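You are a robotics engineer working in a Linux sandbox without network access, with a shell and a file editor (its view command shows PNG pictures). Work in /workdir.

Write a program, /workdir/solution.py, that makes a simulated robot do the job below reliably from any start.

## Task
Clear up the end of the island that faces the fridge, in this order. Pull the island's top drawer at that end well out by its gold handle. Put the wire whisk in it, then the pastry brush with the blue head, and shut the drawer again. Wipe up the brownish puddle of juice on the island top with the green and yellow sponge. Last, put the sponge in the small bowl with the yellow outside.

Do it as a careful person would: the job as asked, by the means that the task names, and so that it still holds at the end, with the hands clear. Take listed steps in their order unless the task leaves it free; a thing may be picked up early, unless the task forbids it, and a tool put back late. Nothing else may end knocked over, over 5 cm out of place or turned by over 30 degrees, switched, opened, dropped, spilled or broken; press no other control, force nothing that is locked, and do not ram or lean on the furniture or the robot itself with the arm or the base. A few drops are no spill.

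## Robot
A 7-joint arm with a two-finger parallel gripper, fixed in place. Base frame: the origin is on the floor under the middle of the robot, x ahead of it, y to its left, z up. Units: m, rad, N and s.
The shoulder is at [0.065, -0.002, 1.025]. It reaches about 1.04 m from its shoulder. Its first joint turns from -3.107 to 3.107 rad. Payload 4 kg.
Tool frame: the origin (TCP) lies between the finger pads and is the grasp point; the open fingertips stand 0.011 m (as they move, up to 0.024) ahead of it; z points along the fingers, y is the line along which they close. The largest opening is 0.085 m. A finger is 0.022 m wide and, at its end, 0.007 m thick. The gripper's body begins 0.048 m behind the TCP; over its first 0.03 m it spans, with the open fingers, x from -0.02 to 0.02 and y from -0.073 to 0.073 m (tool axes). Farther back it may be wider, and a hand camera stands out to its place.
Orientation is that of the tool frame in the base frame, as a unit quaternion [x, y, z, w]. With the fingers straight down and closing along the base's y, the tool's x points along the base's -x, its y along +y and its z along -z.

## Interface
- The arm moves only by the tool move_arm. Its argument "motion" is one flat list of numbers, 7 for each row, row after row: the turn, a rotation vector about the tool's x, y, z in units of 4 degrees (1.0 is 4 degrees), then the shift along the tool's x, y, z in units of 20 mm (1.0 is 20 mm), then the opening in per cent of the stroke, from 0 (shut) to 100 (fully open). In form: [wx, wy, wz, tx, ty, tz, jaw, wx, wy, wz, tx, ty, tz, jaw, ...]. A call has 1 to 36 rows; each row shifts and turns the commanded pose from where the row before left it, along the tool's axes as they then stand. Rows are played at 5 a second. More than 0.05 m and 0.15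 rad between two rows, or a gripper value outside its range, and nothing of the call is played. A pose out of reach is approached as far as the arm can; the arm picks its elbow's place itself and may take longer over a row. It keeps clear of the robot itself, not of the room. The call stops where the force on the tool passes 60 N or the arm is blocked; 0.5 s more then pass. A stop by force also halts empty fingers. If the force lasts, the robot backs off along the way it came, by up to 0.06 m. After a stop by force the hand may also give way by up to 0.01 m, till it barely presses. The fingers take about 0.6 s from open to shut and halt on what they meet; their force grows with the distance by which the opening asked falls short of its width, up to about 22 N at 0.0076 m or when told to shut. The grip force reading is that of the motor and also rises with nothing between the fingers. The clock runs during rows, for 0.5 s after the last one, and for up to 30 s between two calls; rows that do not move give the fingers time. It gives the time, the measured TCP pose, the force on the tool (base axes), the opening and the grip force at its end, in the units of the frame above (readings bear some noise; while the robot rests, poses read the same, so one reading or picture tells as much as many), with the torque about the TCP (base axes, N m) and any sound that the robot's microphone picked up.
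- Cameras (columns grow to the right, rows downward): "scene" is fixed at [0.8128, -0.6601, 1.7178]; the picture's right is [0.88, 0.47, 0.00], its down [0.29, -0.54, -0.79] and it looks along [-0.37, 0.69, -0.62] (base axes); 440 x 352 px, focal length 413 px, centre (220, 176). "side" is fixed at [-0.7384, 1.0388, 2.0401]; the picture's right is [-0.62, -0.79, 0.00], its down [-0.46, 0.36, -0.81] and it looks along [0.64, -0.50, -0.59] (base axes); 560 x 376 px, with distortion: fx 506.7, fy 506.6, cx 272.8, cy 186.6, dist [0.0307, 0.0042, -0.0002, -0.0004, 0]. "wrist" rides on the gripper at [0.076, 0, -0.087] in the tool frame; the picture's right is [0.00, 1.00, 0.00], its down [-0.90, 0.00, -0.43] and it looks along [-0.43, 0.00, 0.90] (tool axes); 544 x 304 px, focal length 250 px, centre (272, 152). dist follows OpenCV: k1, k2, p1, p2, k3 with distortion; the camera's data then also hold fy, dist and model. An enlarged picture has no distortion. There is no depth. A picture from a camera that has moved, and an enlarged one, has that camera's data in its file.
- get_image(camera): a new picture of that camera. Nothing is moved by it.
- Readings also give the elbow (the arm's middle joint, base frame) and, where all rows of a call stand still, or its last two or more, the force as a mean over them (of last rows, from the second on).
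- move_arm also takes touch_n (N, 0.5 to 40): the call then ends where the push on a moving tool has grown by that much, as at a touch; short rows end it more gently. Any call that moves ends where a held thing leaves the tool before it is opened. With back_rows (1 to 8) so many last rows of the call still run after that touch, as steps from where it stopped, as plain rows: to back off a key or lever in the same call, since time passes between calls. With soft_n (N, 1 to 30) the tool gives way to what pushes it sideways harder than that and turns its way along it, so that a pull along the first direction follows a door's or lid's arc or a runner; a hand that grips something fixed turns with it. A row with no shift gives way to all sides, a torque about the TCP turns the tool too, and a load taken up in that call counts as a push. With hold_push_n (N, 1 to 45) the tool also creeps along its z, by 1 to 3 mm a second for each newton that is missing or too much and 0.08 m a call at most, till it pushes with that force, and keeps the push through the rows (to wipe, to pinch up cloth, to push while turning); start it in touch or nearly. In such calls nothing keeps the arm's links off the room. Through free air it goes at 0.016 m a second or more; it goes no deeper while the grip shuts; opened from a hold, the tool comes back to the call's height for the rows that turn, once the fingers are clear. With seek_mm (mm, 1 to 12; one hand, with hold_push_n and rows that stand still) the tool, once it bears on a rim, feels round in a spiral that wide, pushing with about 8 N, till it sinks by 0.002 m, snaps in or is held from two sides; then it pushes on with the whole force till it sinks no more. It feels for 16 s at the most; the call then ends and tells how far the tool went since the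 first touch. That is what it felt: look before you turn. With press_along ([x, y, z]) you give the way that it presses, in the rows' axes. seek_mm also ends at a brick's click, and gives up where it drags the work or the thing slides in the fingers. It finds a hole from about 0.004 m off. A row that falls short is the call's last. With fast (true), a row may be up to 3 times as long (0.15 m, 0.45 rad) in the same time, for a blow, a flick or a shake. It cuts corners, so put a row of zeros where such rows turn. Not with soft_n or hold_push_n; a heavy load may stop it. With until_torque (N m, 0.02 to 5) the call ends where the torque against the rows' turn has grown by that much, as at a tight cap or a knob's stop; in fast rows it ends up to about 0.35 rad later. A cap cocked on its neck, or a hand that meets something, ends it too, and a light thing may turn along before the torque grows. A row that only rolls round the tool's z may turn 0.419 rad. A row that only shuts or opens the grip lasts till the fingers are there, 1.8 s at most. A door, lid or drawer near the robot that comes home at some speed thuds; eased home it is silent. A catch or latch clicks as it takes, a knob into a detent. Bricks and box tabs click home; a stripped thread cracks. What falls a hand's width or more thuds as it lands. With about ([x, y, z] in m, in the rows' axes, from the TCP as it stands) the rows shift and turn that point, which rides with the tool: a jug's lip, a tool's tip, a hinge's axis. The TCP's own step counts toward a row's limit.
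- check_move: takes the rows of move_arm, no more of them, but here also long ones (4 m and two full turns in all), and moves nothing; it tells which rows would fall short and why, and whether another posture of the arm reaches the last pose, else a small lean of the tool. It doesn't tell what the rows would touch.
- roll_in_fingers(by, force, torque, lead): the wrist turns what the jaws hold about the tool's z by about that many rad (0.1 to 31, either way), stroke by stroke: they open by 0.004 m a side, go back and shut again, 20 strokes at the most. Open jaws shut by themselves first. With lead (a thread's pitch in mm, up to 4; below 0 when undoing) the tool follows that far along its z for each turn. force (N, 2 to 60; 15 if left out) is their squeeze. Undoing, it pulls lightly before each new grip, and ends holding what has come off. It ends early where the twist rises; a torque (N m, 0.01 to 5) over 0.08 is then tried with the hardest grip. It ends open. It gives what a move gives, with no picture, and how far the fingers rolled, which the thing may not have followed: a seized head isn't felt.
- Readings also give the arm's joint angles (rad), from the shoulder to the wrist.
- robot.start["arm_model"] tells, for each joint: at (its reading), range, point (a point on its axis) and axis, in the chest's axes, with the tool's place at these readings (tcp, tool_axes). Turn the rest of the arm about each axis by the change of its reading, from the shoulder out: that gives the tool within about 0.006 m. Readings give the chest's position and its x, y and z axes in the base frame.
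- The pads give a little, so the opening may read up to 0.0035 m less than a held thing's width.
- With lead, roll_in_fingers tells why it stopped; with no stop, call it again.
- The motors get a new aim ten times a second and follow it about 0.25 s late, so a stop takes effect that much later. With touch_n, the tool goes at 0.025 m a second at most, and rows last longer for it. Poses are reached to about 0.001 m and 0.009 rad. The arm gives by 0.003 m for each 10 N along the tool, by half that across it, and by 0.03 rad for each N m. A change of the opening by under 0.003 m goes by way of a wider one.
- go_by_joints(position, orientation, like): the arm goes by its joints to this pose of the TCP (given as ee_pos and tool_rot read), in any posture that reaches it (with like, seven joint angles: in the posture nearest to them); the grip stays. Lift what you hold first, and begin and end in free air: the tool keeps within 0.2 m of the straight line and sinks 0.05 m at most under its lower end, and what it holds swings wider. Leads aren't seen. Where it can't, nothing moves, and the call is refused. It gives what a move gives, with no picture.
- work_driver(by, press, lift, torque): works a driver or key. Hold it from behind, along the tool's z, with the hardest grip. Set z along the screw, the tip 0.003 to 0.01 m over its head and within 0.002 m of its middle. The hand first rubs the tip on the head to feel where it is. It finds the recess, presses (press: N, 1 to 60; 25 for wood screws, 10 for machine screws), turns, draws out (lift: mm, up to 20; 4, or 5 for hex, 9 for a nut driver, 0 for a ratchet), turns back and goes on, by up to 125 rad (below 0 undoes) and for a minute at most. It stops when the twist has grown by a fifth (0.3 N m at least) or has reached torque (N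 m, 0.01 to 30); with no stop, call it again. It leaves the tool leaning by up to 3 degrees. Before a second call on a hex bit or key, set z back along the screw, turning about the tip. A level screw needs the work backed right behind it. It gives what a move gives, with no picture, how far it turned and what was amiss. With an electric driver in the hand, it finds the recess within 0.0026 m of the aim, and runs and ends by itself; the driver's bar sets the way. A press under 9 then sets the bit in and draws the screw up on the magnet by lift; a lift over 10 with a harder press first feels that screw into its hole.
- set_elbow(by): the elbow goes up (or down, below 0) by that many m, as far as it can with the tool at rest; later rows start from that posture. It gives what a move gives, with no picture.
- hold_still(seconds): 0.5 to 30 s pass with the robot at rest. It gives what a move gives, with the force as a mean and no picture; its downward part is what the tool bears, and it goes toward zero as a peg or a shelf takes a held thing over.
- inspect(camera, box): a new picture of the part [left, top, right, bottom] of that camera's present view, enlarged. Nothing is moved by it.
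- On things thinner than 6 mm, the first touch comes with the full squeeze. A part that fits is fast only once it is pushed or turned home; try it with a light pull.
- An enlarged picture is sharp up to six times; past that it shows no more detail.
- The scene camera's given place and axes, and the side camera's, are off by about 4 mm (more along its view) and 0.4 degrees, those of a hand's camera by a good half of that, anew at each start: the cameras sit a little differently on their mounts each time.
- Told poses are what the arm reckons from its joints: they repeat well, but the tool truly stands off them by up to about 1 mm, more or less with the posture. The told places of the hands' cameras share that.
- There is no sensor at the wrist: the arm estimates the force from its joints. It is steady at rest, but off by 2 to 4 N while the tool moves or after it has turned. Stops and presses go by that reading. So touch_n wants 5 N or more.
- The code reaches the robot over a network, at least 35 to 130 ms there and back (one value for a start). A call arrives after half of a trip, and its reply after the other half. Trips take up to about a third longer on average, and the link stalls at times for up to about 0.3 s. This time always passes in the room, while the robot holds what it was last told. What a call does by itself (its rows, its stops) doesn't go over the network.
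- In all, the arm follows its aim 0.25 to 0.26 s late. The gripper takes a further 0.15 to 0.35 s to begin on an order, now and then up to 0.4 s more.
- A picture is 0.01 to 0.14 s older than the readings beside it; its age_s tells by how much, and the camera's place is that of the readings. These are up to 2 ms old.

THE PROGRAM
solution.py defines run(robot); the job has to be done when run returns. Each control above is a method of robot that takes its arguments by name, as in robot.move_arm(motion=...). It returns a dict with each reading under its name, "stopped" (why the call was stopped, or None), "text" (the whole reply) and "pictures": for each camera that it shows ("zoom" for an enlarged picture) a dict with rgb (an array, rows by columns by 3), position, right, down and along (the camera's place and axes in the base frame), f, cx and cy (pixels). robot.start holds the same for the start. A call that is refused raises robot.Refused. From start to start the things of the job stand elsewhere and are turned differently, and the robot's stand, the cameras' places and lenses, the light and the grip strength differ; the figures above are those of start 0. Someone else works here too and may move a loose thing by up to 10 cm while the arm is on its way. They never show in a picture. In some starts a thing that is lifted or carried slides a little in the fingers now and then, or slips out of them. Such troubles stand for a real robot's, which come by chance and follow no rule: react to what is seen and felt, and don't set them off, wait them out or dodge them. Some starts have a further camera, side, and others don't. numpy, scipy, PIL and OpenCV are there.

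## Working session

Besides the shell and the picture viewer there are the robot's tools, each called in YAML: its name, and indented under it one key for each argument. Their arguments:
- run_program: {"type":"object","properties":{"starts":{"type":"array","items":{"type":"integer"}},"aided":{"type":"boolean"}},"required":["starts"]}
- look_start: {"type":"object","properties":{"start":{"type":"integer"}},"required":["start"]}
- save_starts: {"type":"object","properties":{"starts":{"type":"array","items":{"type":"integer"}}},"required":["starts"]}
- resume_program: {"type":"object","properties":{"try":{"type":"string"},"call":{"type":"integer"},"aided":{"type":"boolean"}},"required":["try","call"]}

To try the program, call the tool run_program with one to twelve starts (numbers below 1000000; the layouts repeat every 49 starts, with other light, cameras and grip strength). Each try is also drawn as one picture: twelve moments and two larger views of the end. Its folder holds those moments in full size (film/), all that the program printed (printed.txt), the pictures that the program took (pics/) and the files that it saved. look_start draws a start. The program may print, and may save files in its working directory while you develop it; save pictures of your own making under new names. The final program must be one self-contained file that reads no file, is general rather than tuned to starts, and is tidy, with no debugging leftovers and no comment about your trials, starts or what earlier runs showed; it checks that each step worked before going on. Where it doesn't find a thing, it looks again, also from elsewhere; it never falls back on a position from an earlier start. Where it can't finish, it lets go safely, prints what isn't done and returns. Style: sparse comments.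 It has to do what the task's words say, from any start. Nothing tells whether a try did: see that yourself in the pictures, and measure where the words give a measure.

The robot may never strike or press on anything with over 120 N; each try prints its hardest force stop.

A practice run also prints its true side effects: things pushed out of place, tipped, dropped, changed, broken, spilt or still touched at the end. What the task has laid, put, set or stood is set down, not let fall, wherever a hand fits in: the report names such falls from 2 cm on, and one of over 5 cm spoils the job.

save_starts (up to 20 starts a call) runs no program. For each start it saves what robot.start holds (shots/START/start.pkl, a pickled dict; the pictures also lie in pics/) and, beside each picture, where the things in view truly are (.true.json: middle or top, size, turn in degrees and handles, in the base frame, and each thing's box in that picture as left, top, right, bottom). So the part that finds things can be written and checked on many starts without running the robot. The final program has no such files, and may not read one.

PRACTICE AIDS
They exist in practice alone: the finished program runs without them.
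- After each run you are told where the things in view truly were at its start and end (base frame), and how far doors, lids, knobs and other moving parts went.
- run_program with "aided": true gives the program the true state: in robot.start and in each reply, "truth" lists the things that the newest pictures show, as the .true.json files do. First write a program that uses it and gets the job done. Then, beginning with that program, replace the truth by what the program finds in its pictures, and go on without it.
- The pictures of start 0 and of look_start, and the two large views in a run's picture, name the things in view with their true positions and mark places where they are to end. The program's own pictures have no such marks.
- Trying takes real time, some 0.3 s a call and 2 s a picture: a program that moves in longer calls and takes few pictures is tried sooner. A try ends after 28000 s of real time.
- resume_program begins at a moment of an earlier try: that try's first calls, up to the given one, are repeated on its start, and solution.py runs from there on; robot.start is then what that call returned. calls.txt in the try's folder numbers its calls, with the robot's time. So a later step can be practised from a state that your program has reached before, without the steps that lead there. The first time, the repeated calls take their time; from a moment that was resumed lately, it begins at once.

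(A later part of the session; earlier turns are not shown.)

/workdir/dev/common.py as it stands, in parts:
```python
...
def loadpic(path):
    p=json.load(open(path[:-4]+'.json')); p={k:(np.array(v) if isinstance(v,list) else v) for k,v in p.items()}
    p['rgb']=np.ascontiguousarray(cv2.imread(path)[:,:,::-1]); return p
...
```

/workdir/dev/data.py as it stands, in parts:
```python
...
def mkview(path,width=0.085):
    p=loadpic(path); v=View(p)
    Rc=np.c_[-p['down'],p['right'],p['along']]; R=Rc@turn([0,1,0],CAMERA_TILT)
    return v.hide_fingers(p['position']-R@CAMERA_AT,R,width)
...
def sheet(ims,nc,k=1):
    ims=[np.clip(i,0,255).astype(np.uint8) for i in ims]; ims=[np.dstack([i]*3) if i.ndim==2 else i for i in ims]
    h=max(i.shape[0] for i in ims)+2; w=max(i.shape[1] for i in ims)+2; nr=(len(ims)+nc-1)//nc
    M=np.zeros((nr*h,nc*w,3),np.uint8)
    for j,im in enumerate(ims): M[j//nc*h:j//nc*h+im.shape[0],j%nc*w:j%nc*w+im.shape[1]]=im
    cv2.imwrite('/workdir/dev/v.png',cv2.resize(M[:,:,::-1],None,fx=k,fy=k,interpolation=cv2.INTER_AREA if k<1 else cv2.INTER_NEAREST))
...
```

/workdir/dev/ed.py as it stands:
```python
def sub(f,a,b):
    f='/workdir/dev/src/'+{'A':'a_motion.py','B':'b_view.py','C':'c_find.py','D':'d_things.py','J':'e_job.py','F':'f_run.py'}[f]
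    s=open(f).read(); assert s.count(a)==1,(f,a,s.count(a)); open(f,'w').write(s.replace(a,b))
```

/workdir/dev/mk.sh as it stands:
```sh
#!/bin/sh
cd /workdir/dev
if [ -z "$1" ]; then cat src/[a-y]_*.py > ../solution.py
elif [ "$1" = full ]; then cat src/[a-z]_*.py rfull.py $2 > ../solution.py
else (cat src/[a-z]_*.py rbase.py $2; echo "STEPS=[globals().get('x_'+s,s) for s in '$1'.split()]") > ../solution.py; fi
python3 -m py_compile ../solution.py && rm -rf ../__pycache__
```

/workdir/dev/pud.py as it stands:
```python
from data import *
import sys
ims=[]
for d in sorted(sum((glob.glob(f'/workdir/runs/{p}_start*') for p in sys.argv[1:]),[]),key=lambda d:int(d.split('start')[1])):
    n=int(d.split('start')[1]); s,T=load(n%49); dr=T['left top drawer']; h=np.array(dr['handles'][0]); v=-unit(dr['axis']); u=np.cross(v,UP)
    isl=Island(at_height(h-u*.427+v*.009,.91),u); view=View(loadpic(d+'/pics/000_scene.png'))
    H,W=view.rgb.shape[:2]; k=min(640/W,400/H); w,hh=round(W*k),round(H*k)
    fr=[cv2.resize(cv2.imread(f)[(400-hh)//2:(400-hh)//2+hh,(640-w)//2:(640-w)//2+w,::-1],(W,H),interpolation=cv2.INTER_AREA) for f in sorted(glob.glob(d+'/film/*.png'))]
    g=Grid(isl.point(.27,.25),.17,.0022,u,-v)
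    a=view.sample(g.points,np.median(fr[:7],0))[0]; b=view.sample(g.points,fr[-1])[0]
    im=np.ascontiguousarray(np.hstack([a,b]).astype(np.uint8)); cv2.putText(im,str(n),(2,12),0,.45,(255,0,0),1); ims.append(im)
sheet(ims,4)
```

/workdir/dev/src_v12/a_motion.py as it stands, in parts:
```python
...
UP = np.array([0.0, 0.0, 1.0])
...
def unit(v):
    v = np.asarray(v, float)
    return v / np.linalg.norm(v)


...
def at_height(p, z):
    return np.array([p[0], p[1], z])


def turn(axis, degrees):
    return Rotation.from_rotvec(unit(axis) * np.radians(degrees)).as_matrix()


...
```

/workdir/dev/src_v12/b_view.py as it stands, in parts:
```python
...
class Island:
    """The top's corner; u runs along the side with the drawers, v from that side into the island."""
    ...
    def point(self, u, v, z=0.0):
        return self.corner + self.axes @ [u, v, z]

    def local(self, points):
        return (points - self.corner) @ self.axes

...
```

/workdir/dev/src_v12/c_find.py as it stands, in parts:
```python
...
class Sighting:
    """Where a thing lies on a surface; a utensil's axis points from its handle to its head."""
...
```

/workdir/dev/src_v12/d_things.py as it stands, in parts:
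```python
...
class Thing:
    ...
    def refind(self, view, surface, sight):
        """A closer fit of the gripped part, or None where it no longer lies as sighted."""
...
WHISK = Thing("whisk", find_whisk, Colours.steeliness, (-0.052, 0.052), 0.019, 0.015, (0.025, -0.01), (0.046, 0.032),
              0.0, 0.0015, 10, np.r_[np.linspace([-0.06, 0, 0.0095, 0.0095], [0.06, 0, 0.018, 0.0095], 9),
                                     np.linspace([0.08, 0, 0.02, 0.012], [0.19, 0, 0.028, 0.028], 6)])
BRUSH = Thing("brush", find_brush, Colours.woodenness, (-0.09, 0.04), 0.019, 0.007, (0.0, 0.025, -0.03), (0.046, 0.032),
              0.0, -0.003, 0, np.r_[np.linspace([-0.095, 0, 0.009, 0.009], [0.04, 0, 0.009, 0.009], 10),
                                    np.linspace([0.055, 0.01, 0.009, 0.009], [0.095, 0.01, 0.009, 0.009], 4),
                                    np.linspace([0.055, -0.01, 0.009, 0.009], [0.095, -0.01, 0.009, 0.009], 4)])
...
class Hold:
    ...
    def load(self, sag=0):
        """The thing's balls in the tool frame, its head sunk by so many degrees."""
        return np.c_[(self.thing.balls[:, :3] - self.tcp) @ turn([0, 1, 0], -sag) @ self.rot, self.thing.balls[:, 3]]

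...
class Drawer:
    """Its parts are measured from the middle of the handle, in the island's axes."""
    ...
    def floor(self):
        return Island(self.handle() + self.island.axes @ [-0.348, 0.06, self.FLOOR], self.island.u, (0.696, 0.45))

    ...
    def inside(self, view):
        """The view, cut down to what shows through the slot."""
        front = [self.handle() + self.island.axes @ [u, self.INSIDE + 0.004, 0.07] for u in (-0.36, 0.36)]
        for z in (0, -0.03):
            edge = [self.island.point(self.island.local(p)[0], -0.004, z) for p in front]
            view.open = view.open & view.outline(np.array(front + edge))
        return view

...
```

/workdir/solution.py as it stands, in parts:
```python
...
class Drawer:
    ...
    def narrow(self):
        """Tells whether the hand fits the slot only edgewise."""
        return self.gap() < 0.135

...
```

View /workdir/dev/v.png

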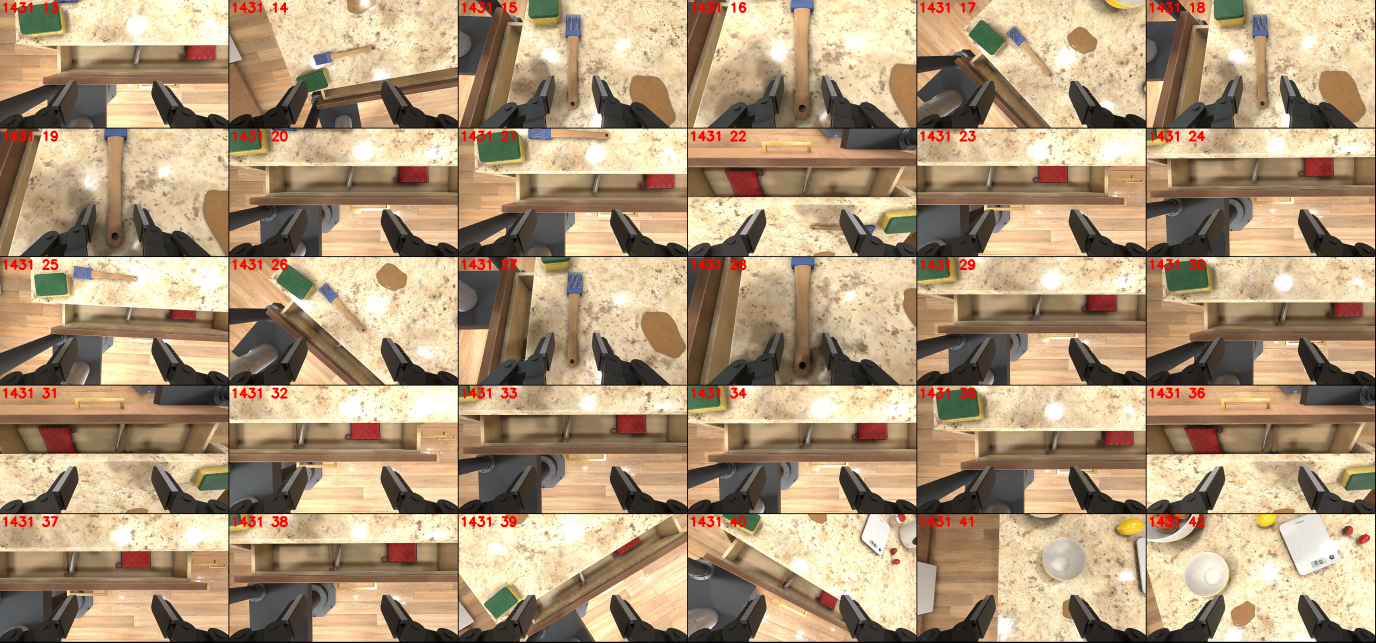

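```bash
cd /workdir; sed -n 845,890p solution.py; grep -n "def woodenness" -B1 -A8 solution.py; cat dev/data.py; cd dev; python3 - <<'E'
from data import *
fs=sorted(glob.glob('/workdir/runs/097_start1431/pics/*_wrist.png'))
ims=[cv2.resize(loadpic(fs[k])['rgb'][50:200,130:420],None,fx=2.2,fy=2.2,interpolation=cv2.INTER_CUBIC) for k in (29,30,31,33)]
sheet(ims,2)
E
```

```text
    """Where lines of sight meet, and how far the worst of them passes by."""
    across = [np.eye(3) - np.outer(unit(p - o), unit(p - o)) for o, p in zip(origins, points)]
    meet = np.linalg.solve(sum(across), sum(a @ o for a, o in zip(across, origins)))
    return meet, max(np.linalg.norm(a @ (meet - o)) for a, o in zip(across, origins))


# ---------------------------------------------------------------- the things' shapes

@dataclass(eq=False)
class Thing:
    """A thing to pick up, in its own axes about the place that its finder gives."""
    name: str
    find: Callable
    shade: Callable     # marks the gripped part in a picture
    span: tuple         # that part's ends,
    width: float        # its width
    height: float       # and the height of its outline
    grips: tuple        # places to grip along it, the best first
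    openings: tuple
    squeezed: float     # opening that holds it
    sole: float         # height of the fingertips over its underside
    pitch: float        # best lean of the tool along it
    balls: np.ndarray

    @property
    def middle(self):
        return (self.balls[:, 0].min() + self.balls[:, 0].max()) / 2

    def refind(self, view, surface, sight):
        """A closer fit of the gripped part, or None where it no longer lies as sighted."""
        flat = Map(view, surface, sight.place[2] - surface.top + self.height, 0.001, sight.place, 0.16)
        shade = np.where(flat.on_top, blur(self.shade(flat), 1.2), np.nan)
        xs, half = np.linspace(*self.span, 40), self.width / 2

        def fit(pose):
            inside = flat.strip(shade, pose, xs, np.linspace(0.001 - half, half - 0.001, 7))
            beside = flat.strip(shade, pose, xs, np.outer([-1, 1], [half + 0.002, half + 0.005]).ravel())
            contrast = inside.mean(0) - beside.mean(0)
            return np.nanmean(contrast) if np.isfinite(contrast).sum() > 10 else 0.0

        best, score = climb(fit, [*flat.grid.half, np.arctan2(sight.axis @ surface.v, sight.axis @ surface.u)])
        along = np.array([np.cos(best[2]), np.sin(best[2]), 0])
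        abreast = best - along * ((best[:2] - flat.grid.half) @ along[:2])
        found = flat.sighting(abreast, fit(abreast))
        found.place, found.axis = at_height(found.place, sight.place[2]), unit(at_height(found.axis, sight.axis[2]))
        close = np.linalg.norm(found.place - sight.place) < 0.01 and found.axis @ sight.axis > 0.99
462-
463:    def woodenness(self):
464-        """Stone whose red is at the camera's limit reads less red than it is."""
465-        lost = max(0, 0.12 - self.ground[1]) * (self.ground[0] + self.ground[1] > np.log(255))
466-        return np.clip((self.yellow if self.washed_out else self.red - lost) / 0.13, 0, 2.2)
467-
468-    def sponginess(self):
469-        return self.green | ((self.yellow > 0.22) & (self.red < 0.04) & ~self.bright_yellow)
470-
471-
from common import *
import glob,os,time
exec(''.join(open(f).read() for f in sorted(glob.glob('/workdir/dev/src/[a-y]_*.py'))))
def mkview(path,width=0.085):
    p=loadpic(path); v=View(p)
    Rc=np.c_[-p['down'],p['right'],p['along']]; R=Rc@turn([0,1,0],CAMERA_TILT)
    return v.hide_fingers(p['position']-R@CAMERA_AT,R,width)
def runs(pat='00[89]_*'):
    for d in sorted(glob.glob('/workdir/runs/'+pat)):
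        if not os.path.exists(d+'/meta.pkl'): continue
        m=pickle.load(open(d+'/meta.pkl','rb')); fs=sorted(glob.glob(d+'/pics/*_wrist.png'))[1:]
        V={t[0]:mkview(f) for t,f in zip(m['pics'],fs)}
        T=m['truth']; dr=T['left top drawer']; h=np.array(dr['handles'][0]); v=-unit(dr['axis']); u=np.cross(v,UP)
        yield d.split('start')[1],V,T,h,u,v
def sheet(ims,nc,k=1):
    ims=[np.clip(i,0,255).astype(np.uint8) for i in ims]; ims=[np.dstack([i]*3) if i.ndim==2 else i for i in ims]
    h=max(i.shape[0] for i in ims)+2; w=max(i.shape[1] for i in ims)+2; nr=(len(ims)+nc-1)//nc
    M=np.zeros((nr*h,nc*w,3),np.uint8)
    for j,im in enumerate(ims): M[j//nc*h:j//nc*h+im.shape[0],j%nc*w:j%nc*w+im.shape[1]]=im
    cv2.imwrite('/workdir/dev/v.png',cv2.resize(M[:,:,::-1],None,fx=k,fy=k,interpolation=cv2.INTER_AREA if k<1 else cv2.INTER_NEAREST))
def err(s,t,off=0.):
    if s is None: return '   --    '
    if 'yaw' in t: a=turn(UP,t['yaw'])@[1,0,0]; per=360
    else: c=np.array(t['corners']); a=unit(level(max([c[1]-c[0],c[2]-c[1]],key=np.linalg.norm))); per=180
    d=s.place-(np.array(t['centre'])+a*off); an=(np.degrees(np.arctan2(np.cross(a,s.axis)[2],a@s.axis))+per/2)%per-per/2
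    return f"{d@a*1e3:3.0f}{d@np.cross(UP,a)*1e3:3.0f}"+('   ' if 'bowl' in t['name'] else f"{an:4.0f}")+f"({s.score:.2f})"
def cal():
    for (n,V,T,h,u,v),(m,c,uu) in zip(runs(),pickle.load(open('/workdir/dev/cal.pkl','rb'))):
        yield n,{k:x.mounted(m) for k,x in V.items()},T,Island(c,uu)
def pics(d):
    d='/workdir/runs/'+d; m=pickle.load(open(d+'/meta.pkl','rb')); fs=sorted(glob.glob(d+'/pics/*_wrist.png'))[1:]
    return {t[1]:f for t,f in zip([t for t in m['pics'] if t[2]=='wrist'],fs)},m
def allviews(pat='01[3-9]_*'):
    """(run, call, tag, view, island, truth) of every wrist picture"""
    for d in sorted(glob.glob('/workdir/runs/'+pat)):
        if not os.path.exists(d+'/meta.pkl'): continue
        n=os.path.basename(d); P,m=pics(n); e=m.get('extra')
        if not e or not e['island']: continue
        isl=Island(*e['island']); T={}
        for tag,k,c,pos,tr in m['pics'][::-1]:
            for t in tr or []: T[t['name']]=t
        for tag,k,c,pos,tr in m['pics']:
            for t in tr or []: T[t['name']]=t
            if c=='wrist': yield n.replace('start',''),k,tag,(lambda f=P[k],w=0.085: mkview(f,w).mounted(e['mount'])),isl,{**m['truth'],**T,'_now':[t['name'] for t in tr or []]}
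def saved():
    for r,k,tag,vd,ii,T in pickle.load(open('/tmp/views.pkl','rb')):
        v=View.__new__(View); v.__dict__=vd; yield r,k,tag,v,Island(*ii),T
def close(kind,name):
    for w,tag,r,k,vd,ii,t in pickle.load(open('/tmp/close.pkl','rb')):
        if (w,tag)==(kind,name):
            v=View.__new__(View); v.__dict__=vd; yield r,k,v,Island(*ii),t
```

View /workdir/dev/v.png

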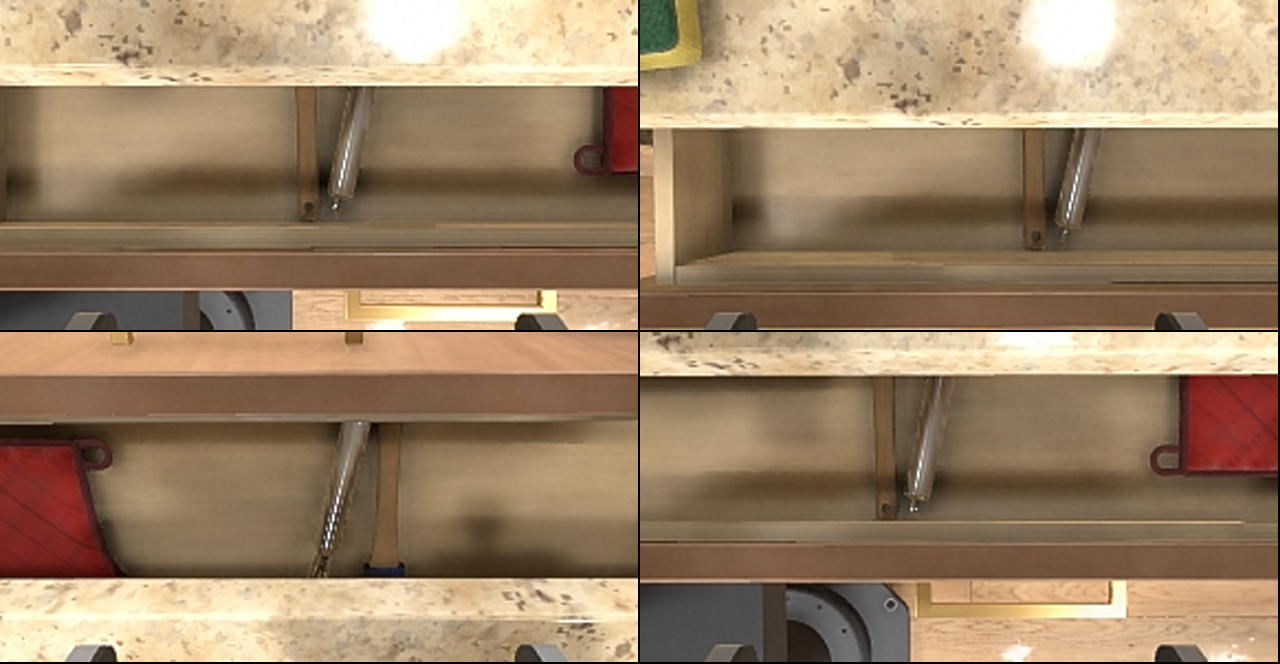

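```bash
cd /workdir/dev; cat > x40.py <<'E'
from data import *
import sys
def setup(n,out):
    s,T=load(n%49); dr=T['left top drawer']; h=np.array(dr['handles'][0]); v=-unit(dr['axis']); u=np.cross(v,UP)
    isl=Island(at_height(h-u*.427+v*.009,.91),u); d=Drawer(isl,h); d.out=out; return isl,d
isl,d=setup(1431,0.131); floor=d.floor()
fs=sorted(glob.glob('/workdir/runs/097_start1431/pics/*_wrist.png'))
for k in (20,21,22,23,24,29,30,31,32,33):
    view=d.inside(mkview(fs[k])); row=[]
    for ang in (70,78,85,92,99,106,114):
        ax=turn(UP,ang)@[1,0,0]
        got=[BRUSH.refind(view,floor,Sighting(np.array([0.263+a,0.491-0.131,floor.top]),ax)) for a in (0,.015,-.015,.03,-.03)]
        got=[g for g in got if g]; row.append(f"{ang}:{max(g.score for g in got):.2f}" if got else f"{ang}: -- ")
    print(k,*row)
E
python3 x40.py
```

```text
20 70: --  78: --  85: --  92: --  99: --  106: --  114: -- 
21 70: --  78: --  85: --  92: --  99: --  106: --  114: -- 
22 70: --  78: --  85: --  92: --  99: --  106: --  114: -- 
23 70: --  78: --  85: --  92: --  99: --  106: --  114: -- 
24 70: --  78: --  85: --  92: --  99: --  106: --  114: -- 
29 70: --  78: --  85:0.56 92:0.56 99:0.56 106: --  114: -- 
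30 70: --  78: --  85:0.58 92:0.58 99:0.58 106: --  114: -- 
31 70: --  78: --  85:0.54 92:0.54 99:0.54 106: --  114: -- 
32 70: --  78: --  85:0.60 92:0.60 99:0.60 106: --  114: -- 
33 70: --  78: --  85:0.59 92:0.59 99:0.59 106: --  114: -- 
```

```bash
cd /workdir/dev; cat > x41.py <<'E'
from data import *
from multiprocessing import Pool
def setup(n,out):
    s,T=load(n%49); dr=T['left top drawer']; h=np.array(dr['handles'][0]); v=-unit(dr['axis']); u=np.cross(v,UP)
    isl=Island(at_height(h-u*.427+v*.009,.91),u); d=Drawer(isl,h); d.out=out; return isl,d
def one(dd):
    n=int(dd.split('start')[1]); isl,d=setup(n,0.131); floor=d.floor()
    fs=sorted(glob.glob(dd+'/pics/*_wrist.png')); looks=[]
    for k,f in enumerate(fs):
        p=loadpic(f); t=p['position']+0.45*p['along']
        if k>7 and abs(t[2]-floor.top)<0.012 and -0.02<floor.local(t)[1]<0.1: looks.append(k)
    out=[]
    for thing,k in ((WHISK,looks[0]),(BRUSH,looks[0]),(BRUSH,looks[1])):
        view=d.inside(mkview(fs[k]))
        hits=[(round(u,3),a) for u in np.arange(0.05,0.45,0.015) for a in (55,68,81,94,107,120)
              if thing.refind(view,floor,Sighting(floor.point(u,0.075 if thing is WHISK else 0.1),turn(UP,a)@floor.u))]
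        out.append((thing.name,k,hits))
    return os.path.basename(dd),out
ds=[d for d in sorted(glob.glob('/workdir/runs/0[789]*_start*')) if d.split('start')[1].isdigit() and int(d.split('start')[1])%49 in (2,10,19)][-20:]
with Pool(os.cpu_count()) as P:
    for r in P.imap(one,ds): print(r)
E
time OMP_NUM_THREADS=1 timeout 400 python3 x41.py
```

```text
('071_start1276', [('whisk', 8, []), ('brush', 8, []), ('brush', 12, [])])
('075_start1284', [('whisk', 8, []), ('brush', 8, []), ('brush', 12, [])])
('078_start1293', [('whisk', 8, []), ('brush', 8, []), ('brush', 12, [])])
('083_start1325', [('whisk', 8, []), ('brush', 8, []), ('brush', 12, [])])
('083_start1333', [('whisk', 8, []), ('brush', 8, []), ('brush', 12, [])])multiprocessing.pool.RemoteTraceback: 
"""
Traceback (most recent call last):
  File "/workdir/dev/x41.py", line 13, in one
    for thing,k in ((WHISK,looks[0]),(BRUSH,looks[0]),(BRUSH,looks[1])):
                           ~~~~~^^^
IndexError: list index out of range
"""

The above exception was the direct cause of the following exception:

Traceback (most recent call last):
  File "/workdir/dev/x41.py", line 21, in <module>
    for r in P.imap(one,ds): print(r)
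             ~~~~~~^^^^^^^^
IndexError: list index out of range

real	3m21.003s
user	5m29.122s
sys	0m43.516s
```

```bash
cd /workdir/dev; python3 - <<'E'
from ed import sub
sub('J','''        guesses = [Sighting(at_height(last.place, floor.top) + aside * floor.u, last.axis)
                   for aside in (0, 0.015, -0.015, 0.03, -0.03) if last and self.drawer.narrow()]''',
'''        guesses = [Sighting(at_height(last.place, floor.top) + aside * floor.u, turn(UP, yaw) @ last.axis)
                   for yaw in (0, 13, -13) for aside in (0, 0.015, -0.015, 0.03, -0.03)
                   if last and self.drawer.narrow()]''')
E
./mk.sh; diff final_v12.py ../solution.py; cp ../solution.py final_v13.py; cp -r src src_v13; md5sum ../solution.py; python3 pud.py 093 094; cp v.png pud_a.png; python3 pud.py 095 096 097; cp v.png pud_b.png
```

```text
1414,1415c1414,1416
<         guesses = [Sighting(at_height(last.place, floor.top) + aside * floor.u, last.axis)
<                    for aside in (0, 0.015, -0.015, 0.03, -0.03) if last and self.drawer.narrow()]
---
>         guesses = [Sighting(at_height(last.place, floor.top) + aside * floor.u, turn(UP, yaw) @ last.axis)
>                    for yaw in (0, 13, -13) for aside in (0, 0.015, -0.015, 0.03, -0.03)
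>                    if last and self.drawer.narrow()]
9ee66ae432775879f06affe0604d0316  ../solution.py
```

run_program:
  starts: [1438,1439,1440,1441,1442,1443,1444,1445,1446,1447,1448,1449]

```text
start 1438: the program ran to its end; ended at 191 s after 86 calls; force stops 0; side effects: none; picture: runs/098_start1438/film.png
truly, at the start (base frame, m): left top drawer middle [0.652, 0.132, 0.766], slid to 0.0 (shut 0.0, open 0.46); whisk middle [0.518, 0.514, 0.937], turned -136.0 degrees; pastry brush middle [0.347, 0.197, 0.916], turned -28.0 degrees; sponge middle [0.334, 0.369, 0.926]; cereal bowl middle [0.722, 0.405, 0.944], turned 94.0 degrees
truly, at the end (base frame, m): left top drawer middle [0.652, 0.132, 0.766], slid to -0.0 (shut 0.0, open 0.46); whisk middle [0.518, 0.514, 0.937], turned -136.0 degrees; pastry brush middle [0.347, 0.197, 0.916], turned -28.0 degrees; sponge middle [0.723, 0.406, 0.95]; cereal bowl middle [0.722, 0.405, 0.944], turned 94.0 degrees; lemon middle [0.969, 0.333, 0.938], turned -45.0 degrees; apple middle [0.797, 0.675, 0.955], turned -45.0 degrees; serving bowl middle [0.827, 0.658, 0.96], turned -45.0 degrees; orange middle [0.865, 0.65, 0.956], turned -6.0 degrees; water jug middle [1.004, 0.481, 1.015], turned -105.0 degrees; kitchen scale middle [0.947, 0.142, 0.919], turned -45.0 degrees
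truly, parts that move: left top drawer slides from 0 (shut) to 460 (open) mm: 0 at the start, 0 to 97 on the way, -0 at the end; kitchen scale tare button slides from 0 (shut) to 2 (open) mm: -0 at the start, -0 to -0 on the way, -0 at the end; right pantry door turns from 0 (shut) to 105 (open) degrees: 0 at the start, 0 to 0 on the way, 0 at the end; left pantry door turns from 0 (shut) to 95 (open) degrees: 0 at the start, 0 to 0 on the way, 0 at the end
Not done: pulling the drawer well out and putting the whisk and the brush in (it meets the robot's pedestal after 0.10 m, too little for the hand)

start 1439: the program ran to its end; ended at 182 s after 77 calls; force stops 0; side effects: none; picture: runs/098_start1439/film.png
truly, at the start (base frame, m): left top drawer middle [0.418, 0.504, 0.766], slid to 0.0 (shut 0.0, open 0.46); whisk middle [0.099, 0.693, 0.936], turned 0.0 degrees; pastry brush middle [0.257, 0.346, 0.916], turned 130.0 degrees; sponge middle [0.092, 0.488, 0.926]; cereal bowl middle [0.342, 0.733, 0.944], turned -177.0 degrees
truly, at the end (base frame, m): left top drawer middle [0.418, 0.504, 0.766], slid to 0.0 (shut 0.0, open 0.46); whisk middle [0.099, 0.693, 0.936], turned 0.0 degrees; pastry brush middle [0.257, 0.346, 0.916], turned 130.0 degrees; sponge middle [0.342, 0.736, 0.951]; cereal bowl middle [0.342, 0.733, 0.944], turned -177.0 degrees; lemon middle [0.5, 0.87, 0.938], turned 0.0 degrees; kitchen scale middle [0.62, 0.72, 0.919], turned 0.0 degrees; water jug middle [0.42, 1.0, 1.015], turned -60.0 degrees; serving bowl middle [0.17, 1.0, 0.96], turned 0.0 degrees; kitchen scale tare button middle [0.675, 0.634, 0.929], slid to -0.0 (shut 0.0, open 0.002); apple middle [0.137, 0.991, 0.955], turned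 0.0 degrees; orange middle [0.203, 1.021, 0.956], turned 39.0 degrees
truly, parts that move: left top drawer slides from 0 (shut) to 460 (open) mm: 0 at the start, 0 to 82.5 on the way, 0 at the end; kitchen scale tare button slides from 0 (shut) to 2 (open) mm: -0 at the start, -0 to -0 on the way, -0 at the end; right pantry door turns from 0 (shut) to 105 (open) degrees: 0 at the start, 0 to 0 on the way, 0 at the end; left pantry door turns from 0 (shut) to 95 (open) degrees: 0 at the start, 0 to 0 on the way, 0 at the end; dial turns from 0 (shut) to 355 (open) degrees: 0 at the start, 0 to 0 on the way, 0 at the end
Not done: pulling the drawer well out and putting the whisk and the brush in (it meets the robot's pedestal after 0.08 m, too little for the hand)

start 1440: the program ran to its end; ended at 404 s after 177 calls; force stops 0; side effects: none; picture: runs/098_start1440/film.png
truly, at the start (base frame, m): left top drawer middle [0.468, 0.554, 0.766], slid to 0.0 (shut 0.0, open 0.46); whisk middle [0.12, 0.77, 0.937], turned 90.0 degrees; pastry brush middle [0.132, 0.402, 0.916], turned 48.0 degrees; sponge middle [0.17, 0.56, 0.926]; cereal bowl middle [0.347, 0.792, 0.944], turned -116.0 degrees
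truly, at the end (base frame, m): left top drawer middle [0.468, 0.554, 0.766], slid to 0.0 (shut 0.0, open 0.46); whisk middle [0.321, 0.532, 0.769], turned 79.0 degrees; pastry brush middle [0.363, 0.49, 0.748], turned 78.0 degrees; sponge middle [0.347, 0.795, 0.951]; cereal bowl middle [0.347, 0.792, 0.944], turned -117.0 degrees; lemon middle [0.55, 0.92, 0.938], turned 0.0 degrees; serving bowl middle [0.22, 1.05, 0.96], turned 0.0 degrees; apple middle [0.187, 1.041, 0.955], turned 0.0 degrees; water jug middle [0.47, 1.05, 1.015], turned -60.0 degrees; orange middle [0.253, 1.071, 0.956], turned 39.0 degrees; kitchen scale middle [0.67, 0.77, 0.919], turned 0.0 degrees
truly, parts that move: left top drawer slides from 0 (shut) to 460 (open) mm: 0 at the start, 0 to 132.5 on the way, 0 at the end; left pantry door turns from 0 (shut) to 95 (open) degrees: 0 at the start, 0 to 0 on the way, 0 at the end; right pantry door turns from 0 (shut) to 105 (open) degrees: 0 at the start, 0 to 0 on the way, 0 at the end; kitchen scale tare button slides from 0 (shut) to 2 (open) mm: -0 at the start, -0 to -0 on the way, -0 at the end
Trying again: the arm finds no way there.
All done.

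start 1441: the program ran to its end; ended at 185 s after 85 calls; force stops 0; side effects: none; picture: runs/098_start1441/film.png
truly, at the start (base frame, m): left top drawer middle [0.518, 0.504, 0.766], slid to 0.0 (shut 0.0, open 0.46); whisk middle [0.149, 0.702, 0.937], turned 94.0 degrees; pastry brush middle [0.318, 0.322, 0.916], turned 179.0 degrees; sponge middle [0.186, 0.484, 0.926]; cereal bowl middle [0.383, 0.737, 0.944], turned -162.0 degrees
truly, at the end (base frame, m): left top drawer middle [0.518, 0.504, 0.766], slid to 0.0 (shut 0.0, open 0.46); whisk middle [0.149, 0.702, 0.937], turned 94.0 degrees; pastry brush middle [0.318, 0.322, 0.916], turned 179.0 degrees; sponge middle [0.382, 0.737, 0.95]; cereal bowl middle [0.383, 0.737, 0.944], turned -162.0 degrees; lemon middle [0.6, 0.87, 0.938], turned 0.0 degrees; apple middle [0.237, 0.991, 0.955], turned 0.0 degrees; serving bowl middle [0.27, 1.0, 0.96], turned 0.0 degrees; orange middle [0.303, 1.021, 0.956], turned 39.0 degrees; water jug middle [0.52, 1.0, 1.015], turned -60.0 degrees; kitchen scale middle [0.72, 0.72, 0.919], turned 0.0 degrees
truly, parts that move: left top drawer slides from 0 (shut) to 460 (open) mm: 0 at the start, 0 to 82.5 on the way, 0 at the end; right pantry door turns from 0 (shut) to 105 (open) degrees: 0 at the start, 0 to 0 on the way, 0 at the end; left pantry door turns from 0 (shut) to 95 (open) degrees: 0 at the start, 0 to 0 on the way, 0 at the end; kitchen scale tare button slides from 0 (shut) to 2 (open) mm: -0 at the start, -0 to -0 on the way, -0 at the end; dial turns from 0 (shut) to 355 (open) degrees: 0 at the start, 0 to 0 on the way, 0 at the end
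Not done: pulling the drawer well out and putting the whisk and the brush in (it meets the robot's pedestal after 0.08 m, too little for the hand)

start 1442: the program ran to its end; ended at 298 s after 124 calls; force stops 0; side effects: none; picture: runs/098_start1442/film.png
truly, at the start (base frame, m): left top drawer middle [0.793, 0.061, 0.766], slid to 0.0 (shut 0.0, open 0.46); whisk middle [0.677, 0.455, 0.937], turned -118.0 degrees; pastry brush middle [0.528, 0.223, 0.916], turned 70.0 degrees; sponge middle [0.651, 0.113, 0.926]; cereal bowl middle [0.844, 0.356, 0.944], turned 116.0 degrees
truly, at the end (base frame, m): left top drawer middle [0.793, 0.061, 0.766], slid to 0.0 (shut 0.0, open 0.46); whisk middle [0.682, 0.19, 0.769], turned -46.0 degrees; pastry brush middle [0.649, 0.068, 0.748], turned 135.0 degrees; sponge middle [0.846, 0.357, 0.951]; cereal bowl middle [0.844, 0.356, 0.944], turned 116.0 degrees; apple middle [0.939, 0.604, 0.955], turned -45.0 degrees; serving bowl middle [0.969, 0.587, 0.96], turned -45.0 degrees; orange middle [1.007, 0.579, 0.956], turned -6.0 degrees; lemon middle [1.11, 0.262, 0.938], turned -45.0 degrees; water jug middle [1.146, 0.41, 1.015], turned -105.0 degrees
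truly, parts that move: left top drawer slides from 0 (shut) to 460 (open) mm: 0 at the start, 0 to 297 on the way, 0 at the end; kitchen scale tare button slides from 0 (shut) to 2 (open) mm: -0 at the start, -0 to -0 on the way, -0 at the end; left pantry door turns from 0 (shut) to 95 (open) degrees: 0 at the start, 0 to 0 on the way, 0 at the end; right pantry door turns from 0 (shut) to 105 (open) degrees: 0 at the start, 0 to 0 on the way, 0 at the end
All done.

start 1443: the program ran to its end; ended at 310 s after 132 calls; force stops 0; side effects: none; picture: runs/098_start1443/film.png
truly, at the start (base frame, m): left top drawer middle [0.722, 0.203, 0.766], slid to 0.0 (shut 0.0, open 0.46); whisk middle [0.634, 0.588, 0.937], turned -145.0 degrees; pastry brush middle [0.384, 0.293, 0.916], turned 146.0 degrees; sponge middle [0.449, 0.455, 0.926]; cereal bowl middle [0.802, 0.431, 0.944], turned 142.0 degrees
truly, at the end (base frame, m): left top drawer middle [0.722, 0.203, 0.766], slid to 0.0 (shut 0.0, open 0.46); whisk middle [0.559, 0.276, 0.769], turned -44.0 degrees; pastry brush middle [0.662, 0.133, 0.748], turned -45.0 degrees; sponge middle [0.805, 0.432, 0.951]; cereal bowl middle [0.802, 0.431, 0.944], turned 142.0 degrees; lemon middle [1.039, 0.403, 0.938], turned -45.0 degrees; kitchen scale middle [1.018, 0.212, 0.919], turned -45.0 degrees; water jug middle [1.075, 0.552, 1.015], turned -105.0 degrees; serving bowl middle [0.898, 0.728, 0.96], turned -45.0 degrees; apple middle [0.868, 0.745, 0.955], turned -45.0 degrees; kitchen scale tare button middle [0.996, 0.112, 0.929], slid to -0.0 (shut 0.0, open 0.002); orange middle [0.936, 0.72, 0.956], turned -6.0 degrees
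truly, parts that move: left top drawer slides from 0 (shut) to 460 (open) mm: 0 at the start, 0 to 197.1 on the way, 0 at the end; kitchen scale tare button slides from 0 (shut) to 2 (open) mm: -0 at the start, -0 to -0 on the way, -0 at the end; right pantry door turns from 0 (shut) to 105 (open) degrees: 0 at the start, 0 to 0 on the way, 0 at the end; left pantry door turns from 0 (shut) to 95 (open) degrees: 0 at the start, 0 to 0 on the way, 0 at the end; dial turns from 0 (shut) to 355 (open) degrees: 0 at the start, 0 to 0 on the way, 0 at the end
All done.

start 1444: the program ran to its end; ended at 305 s after 133 calls; force stops 0; side effects: none; picture: runs/098_start1444/film.png
truly, at the start (base frame, m): left top drawer middle [0.722, -0.08, 0.766], slid to 0.0 (shut 0.0, open 0.46); whisk middle [0.616, 0.32, 0.937], turned -161.0 degrees; pastry brush middle [0.399, 0.031, 0.916], turned 137.0 degrees; sponge middle [0.537, 0.069, 0.926]; cereal bowl middle [0.78, 0.168, 0.944], turned -111.0 degrees
truly, at the end (base frame, m): left top drawer middle [0.722, -0.08, 0.766], slid to 0.0 (shut 0.0, open 0.46); whisk middle [0.565, 0.005, 0.769], turned -40.0 degrees; pastry brush middle [0.533, -0.019, 0.748], turned 135.0 degrees; sponge middle [0.78, 0.168, 0.95]; cereal bowl middle [0.78, 0.168, 0.944], turned -111.0 degrees; lemon middle [1.039, 0.121, 0.938], turned -45.0 degrees; apple middle [0.868, 0.463, 0.955], turned -45.0 degrees; serving bowl middle [0.898, 0.446, 0.96], turned -45.0 degrees; orange middle [0.936, 0.438, 0.956], turned -6.0 degrees; water jug middle [1.075, 0.269, 1.015], turned -105.0 degrees
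truly, parts that move: left top drawer slides from 0 (shut) to 460 (open) mm: 0 at the start, 0 to 197.1 on the way, 0 at the end; kitchen scale tare button slides from 0 (shut) to 2 (open) mm: -0 at the start, -0 to -0 on the way, -0 at the end; left pantry door turns from 0 (shut) to 95 (open) degrees: 0 at the start, 0 to 0 on the way, 0 at the end; right pantry door turns from 0 (shut) to 105 (open) degrees: 0 at the start, 0 to 0 on the way, 0 at the end
All done.

start 1445: the program ran to its end; ended at 409 s after 171 calls; force stops 0; side effects: none; picture: runs/098_start1445/film.png
truly, at the start (base frame, m): left top drawer middle [0.668, 0.554, 0.766], slid to 0.0 (shut 0.0, open 0.46); whisk middle [0.342, 0.778, 0.937], turned 45.0 degrees; pastry brush middle [0.524, 0.379, 0.916], turned 166.0 degrees; sponge middle [0.296, 0.482, 0.926]; cereal bowl middle [0.599, 0.759, 0.944], turned 13.0 degrees
truly, at the end (base frame, m): left top drawer middle [0.668, 0.554, 0.766], slid to 0.0 (shut 0.0, open 0.46); whisk middle [0.566, 0.648, 0.761], turned 1.0 degrees; pastry brush middle [0.454, 0.456, 0.748], turned -180.0 degrees; sponge middle [0.604, 0.765, 0.952]; cereal bowl middle [0.599, 0.759, 0.944], turned 13.0 degrees; lemon middle [0.75, 0.92, 0.938], turned 0.0 degrees; kitchen scale middle [0.87, 0.77, 0.919], turned 0.0 degrees
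truly, parts that move: left top drawer slides from 0 (shut) to 460 (open) mm: 0 at the start, 0 to 395.5 on the way, 0 at the end; left pantry door turns from 0 (shut) to 95 (open) degrees: 0 at the start, 0 to 0 on the way, 0 at the end; right pantry door turns from 0 (shut) to 105 (open) degrees: 0 at the start, 0 to 0 on the way, 0 at the end; kitchen scale tare button slides from 0 (shut) to 2 (open) mm: -0 at the start, -0 to -0 on the way, -0 at the end; dial turns from 0 (shut) to 355 (open) degrees: 0 at the start, 0 to 0 on the way, 0 at the end
All done.

start 1446: the program ran to its end; ended at 197 s after 88 calls; force stops 0; side effects: none; picture: runs/098_start1446/film.png
truly, at the start (base frame, m): left top drawer middle [0.652, 0.132, 0.766], slid to 0.0 (shut 0.0, open 0.46); whisk middle [0.586, 0.49, 0.937], turned 55.0 degrees; pastry brush middle [0.478, 0.142, 0.916], turned 130.0 degrees; sponge middle [0.288, 0.25, 0.926]; cereal bowl middle [0.725, 0.391, 0.944], turned 119.0 degrees
truly, at the end (base frame, m): left top drawer middle [0.652, 0.132, 0.766], slid to 0.0 (shut 0.0, open 0.46); whisk middle [0.586, 0.49, 0.937], turned 55.0 degrees; pastry brush middle [0.478, 0.142, 0.916], turned 130.0 degrees; sponge middle [0.727, 0.391, 0.95]; cereal bowl middle [0.725, 0.391, 0.944], turned 119.0 degrees; lemon middle [0.969, 0.333, 0.938], turned -45.0 degrees; serving bowl middle [0.827, 0.658, 0.96], turned -45.0 degrees; apple middle [0.797, 0.675, 0.955], turned -45.0 degrees; water jug middle [1.004, 0.481, 1.015], turned -105.0 degrees; orange middle [0.865, 0.65, 0.956], turned -6.0 degrees; kitchen scale middle [0.947, 0.142, 0.919], turned -45.0 degrees
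truly, parts that move: left top drawer slides from 0 (shut) to 460 (open) mm: 0 at the start, 0 to 96.9 on the way, 0 at the end; kitchen scale tare button slides from 0 (shut) to 2 (open) mm: -0 at the start, -0 to -0 on the way, -0 at the end; right pantry door turns from 0 (shut) to 105 (open) degrees: 0 at the start, 0 to 0 on the way, 0 at the end; left pantry door turns from 0 (shut) to 95 (open) degrees: 0 at the start, 0 to 0 on the way, 0 at the end
Not done: pulling the drawer well out and putting the whisk and the brush in (it meets the robot's pedestal after 0.10 m, too little for the hand)

start 1447: the program ran to its end; ended at 337 s after 144 calls; force stops 0; side effects: none; picture: runs/098_start1447/film.png
truly, at the start (base frame, m): left top drawer middle [0.568, 0.454, 0.766], slid to 0.0 (shut 0.0, open 0.46); whisk middle [0.22, 0.67, 0.937], turned 90.0 degrees; pastry brush middle [0.376, 0.319, 0.916], turned 125.0 degrees; sponge middle [0.229, 0.301, 0.926]; cereal bowl middle [0.402, 0.704, 0.944], turned -155.0 degrees
truly, at the end (base frame, m): left top drawer middle [0.568, 0.454, 0.766], slid to -0.0 (shut 0.0, open 0.46); whisk middle [0.448, 0.565, 0.769], turned 179.0 degrees; pastry brush middle [0.468, 0.357, 0.748], turned 0.0 degrees; sponge middle [0.402, 0.707, 0.951]; cereal bowl middle [0.402, 0.704, 0.944], turned -155.0 degrees; apple middle [0.287, 0.941, 0.955], turned 0.0 degrees; serving bowl middle [0.32, 0.95, 0.96], turned 0.0 degrees; orange middle [0.353, 0.971, 0.956], turned 39.0 degrees; lemon middle [0.65, 0.82, 0.938], turned 0.0 degrees; water jug middle [0.57, 0.95, 1.015], turned -60.0 degrees
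truly, parts that move: left top drawer slides from 0 (shut) to 460 (open) mm: 0 at the start, 0 to 394.4 on the way, -0 at the end; left pantry door turns from 0 (shut) to 95 (open) degrees: 0 at the start, 0 to 0 on the way, 0 at the end; right pantry door turns from 0 (shut) to 105 (open) degrees: 0 at the start, 0 to 0 on the way, 0 at the end; kitchen scale tare button slides from 0 (shut) to 2 (open) mm: -0 at the start, -0 to -0 on the way, -0 at the end
All done.

start 1448: the program ran to its end; ended at 199 s after 90 calls; force stops 0; side effects: none; picture: runs/098_start1448/film.png
truly, at the start (base frame, m): left top drawer middle [0.652, 0.132, 0.766], slid to 0.0 (shut 0.0, open 0.46); whisk middle [0.569, 0.509, 0.936], turned -70.0 degrees; pastry brush middle [0.379, 0.245, 0.916], turned -76.0 degrees; sponge middle [0.432, 0.416, 0.926]; cereal bowl middle [0.779, 0.368, 0.944], turned 56.0 degrees
truly, at the end (base frame, m): left top drawer middle [0.652, 0.132, 0.766], slid to -0.0 (shut 0.0, open 0.46); whisk middle [0.569, 0.509, 0.936], turned -70.0 degrees; pastry brush middle [0.379, 0.245, 0.916], turned -76.0 degrees; sponge middle [0.78, 0.368, 0.95]; cereal bowl middle [0.779, 0.368, 0.944], turned 56.0 degrees; lemon middle [0.969, 0.332, 0.938], turned -45.0 degrees; water jug middle [1.004, 0.481, 1.015], turned -105.0 degrees; kitchen scale middle [0.948, 0.141, 0.919], turned -45.0 degrees; serving bowl middle [0.827, 0.658, 0.96], turned -45.0 degrees; apple middle [0.797, 0.675, 0.955], turned -45.0 degrees; orange middle [0.866, 0.65, 0.956], turned -6.0 degrees; kitchen scale tare button middle [0.926, 0.042, 0.929], slid to -0.0 (shut 0.0, open 0.002)
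truly, parts that move: left top drawer slides from 0 (shut) to 460 (open) mm: 0 at the start, 0 to 97.1 on the way, -0 at the end; kitchen scale tare button slides from 0 (shut) to 2 (open) mm: -0 at the start, -0 to -0 on the way, -0 at the end; left pantry door turns from 0 (shut) to 95 (open) degrees: 0 at the start, 0 to 0 on the way, 0 at the end; right pantry door turns from 0 (shut) to 105 (open) degrees: 0 at the start, 0 to 0 on the way, 0 at the end; dial turns from 0 (shut) to 355 (open) degrees: 0 at the start, 0 to 0 on the way, 0 at the end
Not done: pulling the drawer well out and putting the whisk and the brush in (it meets the robot's pedestal after 0.10 m, too little for the hand)

start 1449: the program ran to its end; ended at 307 s after 134 calls; force stops 0; side effects: none; picture: runs/098_start1449/film.png
truly, at the start (base frame, m): left top drawer middle [0.722, -0.08, 0.766], slid to 0.0 (shut 0.0, open 0.46); whisk middle [0.683, 0.3, 0.937], turned -58.0 degrees; pastry brush middle [0.434, -0.013, 0.916], turned -26.0 degrees; sponge middle [0.466, 0.139, 0.926]; cereal bowl middle [0.872, 0.058, 0.944], turned -42.0 degrees
truly, at the end (base frame, m): left top drawer middle [0.722, -0.08, 0.766], slid to 0.0 (shut 0.0, open 0.46); whisk middle [0.639, -0.078, 0.769], turned -50.0 degrees; pastry brush middle [0.54, -0.027, 0.748], turned -45.0 degrees; sponge middle [0.875, 0.059, 0.951]; cereal bowl middle [0.872, 0.058, 0.944], turned -42.0 degrees; lemon middle [1.039, 0.121, 0.938], turned -45.0 degrees; kitchen scale middle [1.018, -0.07, 0.919], turned -45.0 degrees; kitchen scale tare button middle [0.996, -0.17, 0.929], slid to -0.0 (shut 0.0, open 0.002); water jug middle [1.075, 0.269, 1.015], turned -105.0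 degrees
truly, parts that move: left top drawer slides from 0 (shut) to 460 (open) mm: 0 at the start, 0 to 197.2 on the way, 0 at the end; kitchen scale tare button slides from 0 (shut) to 2 (open) mm: -0 at the start, -0 to -0 on the way, -0 at the end; right pantry door turns from 0 (shut) to 105 (open) degrees: 0 at the start, 0 to 0 on the way, 0 at the end; left pantry door turns from 0 (shut) to 95 (open) degrees: 0 at the start, 0 to 0 on the way, 0 at the end; dial turns from 0 (shut) to 355 (open) degrees: 0 at the start, 0 to 0 on the way, 0 at the end
All done.
```

```bash
cd /workdir; md5sum solution.py; wc solution.py; ls | head -30
```

```text
9ee66ae432775879f06affe0604d0316  solution.py
 1672  9985 85426 solution.py
dev
pics
runs
shots
solution.py
start0
```

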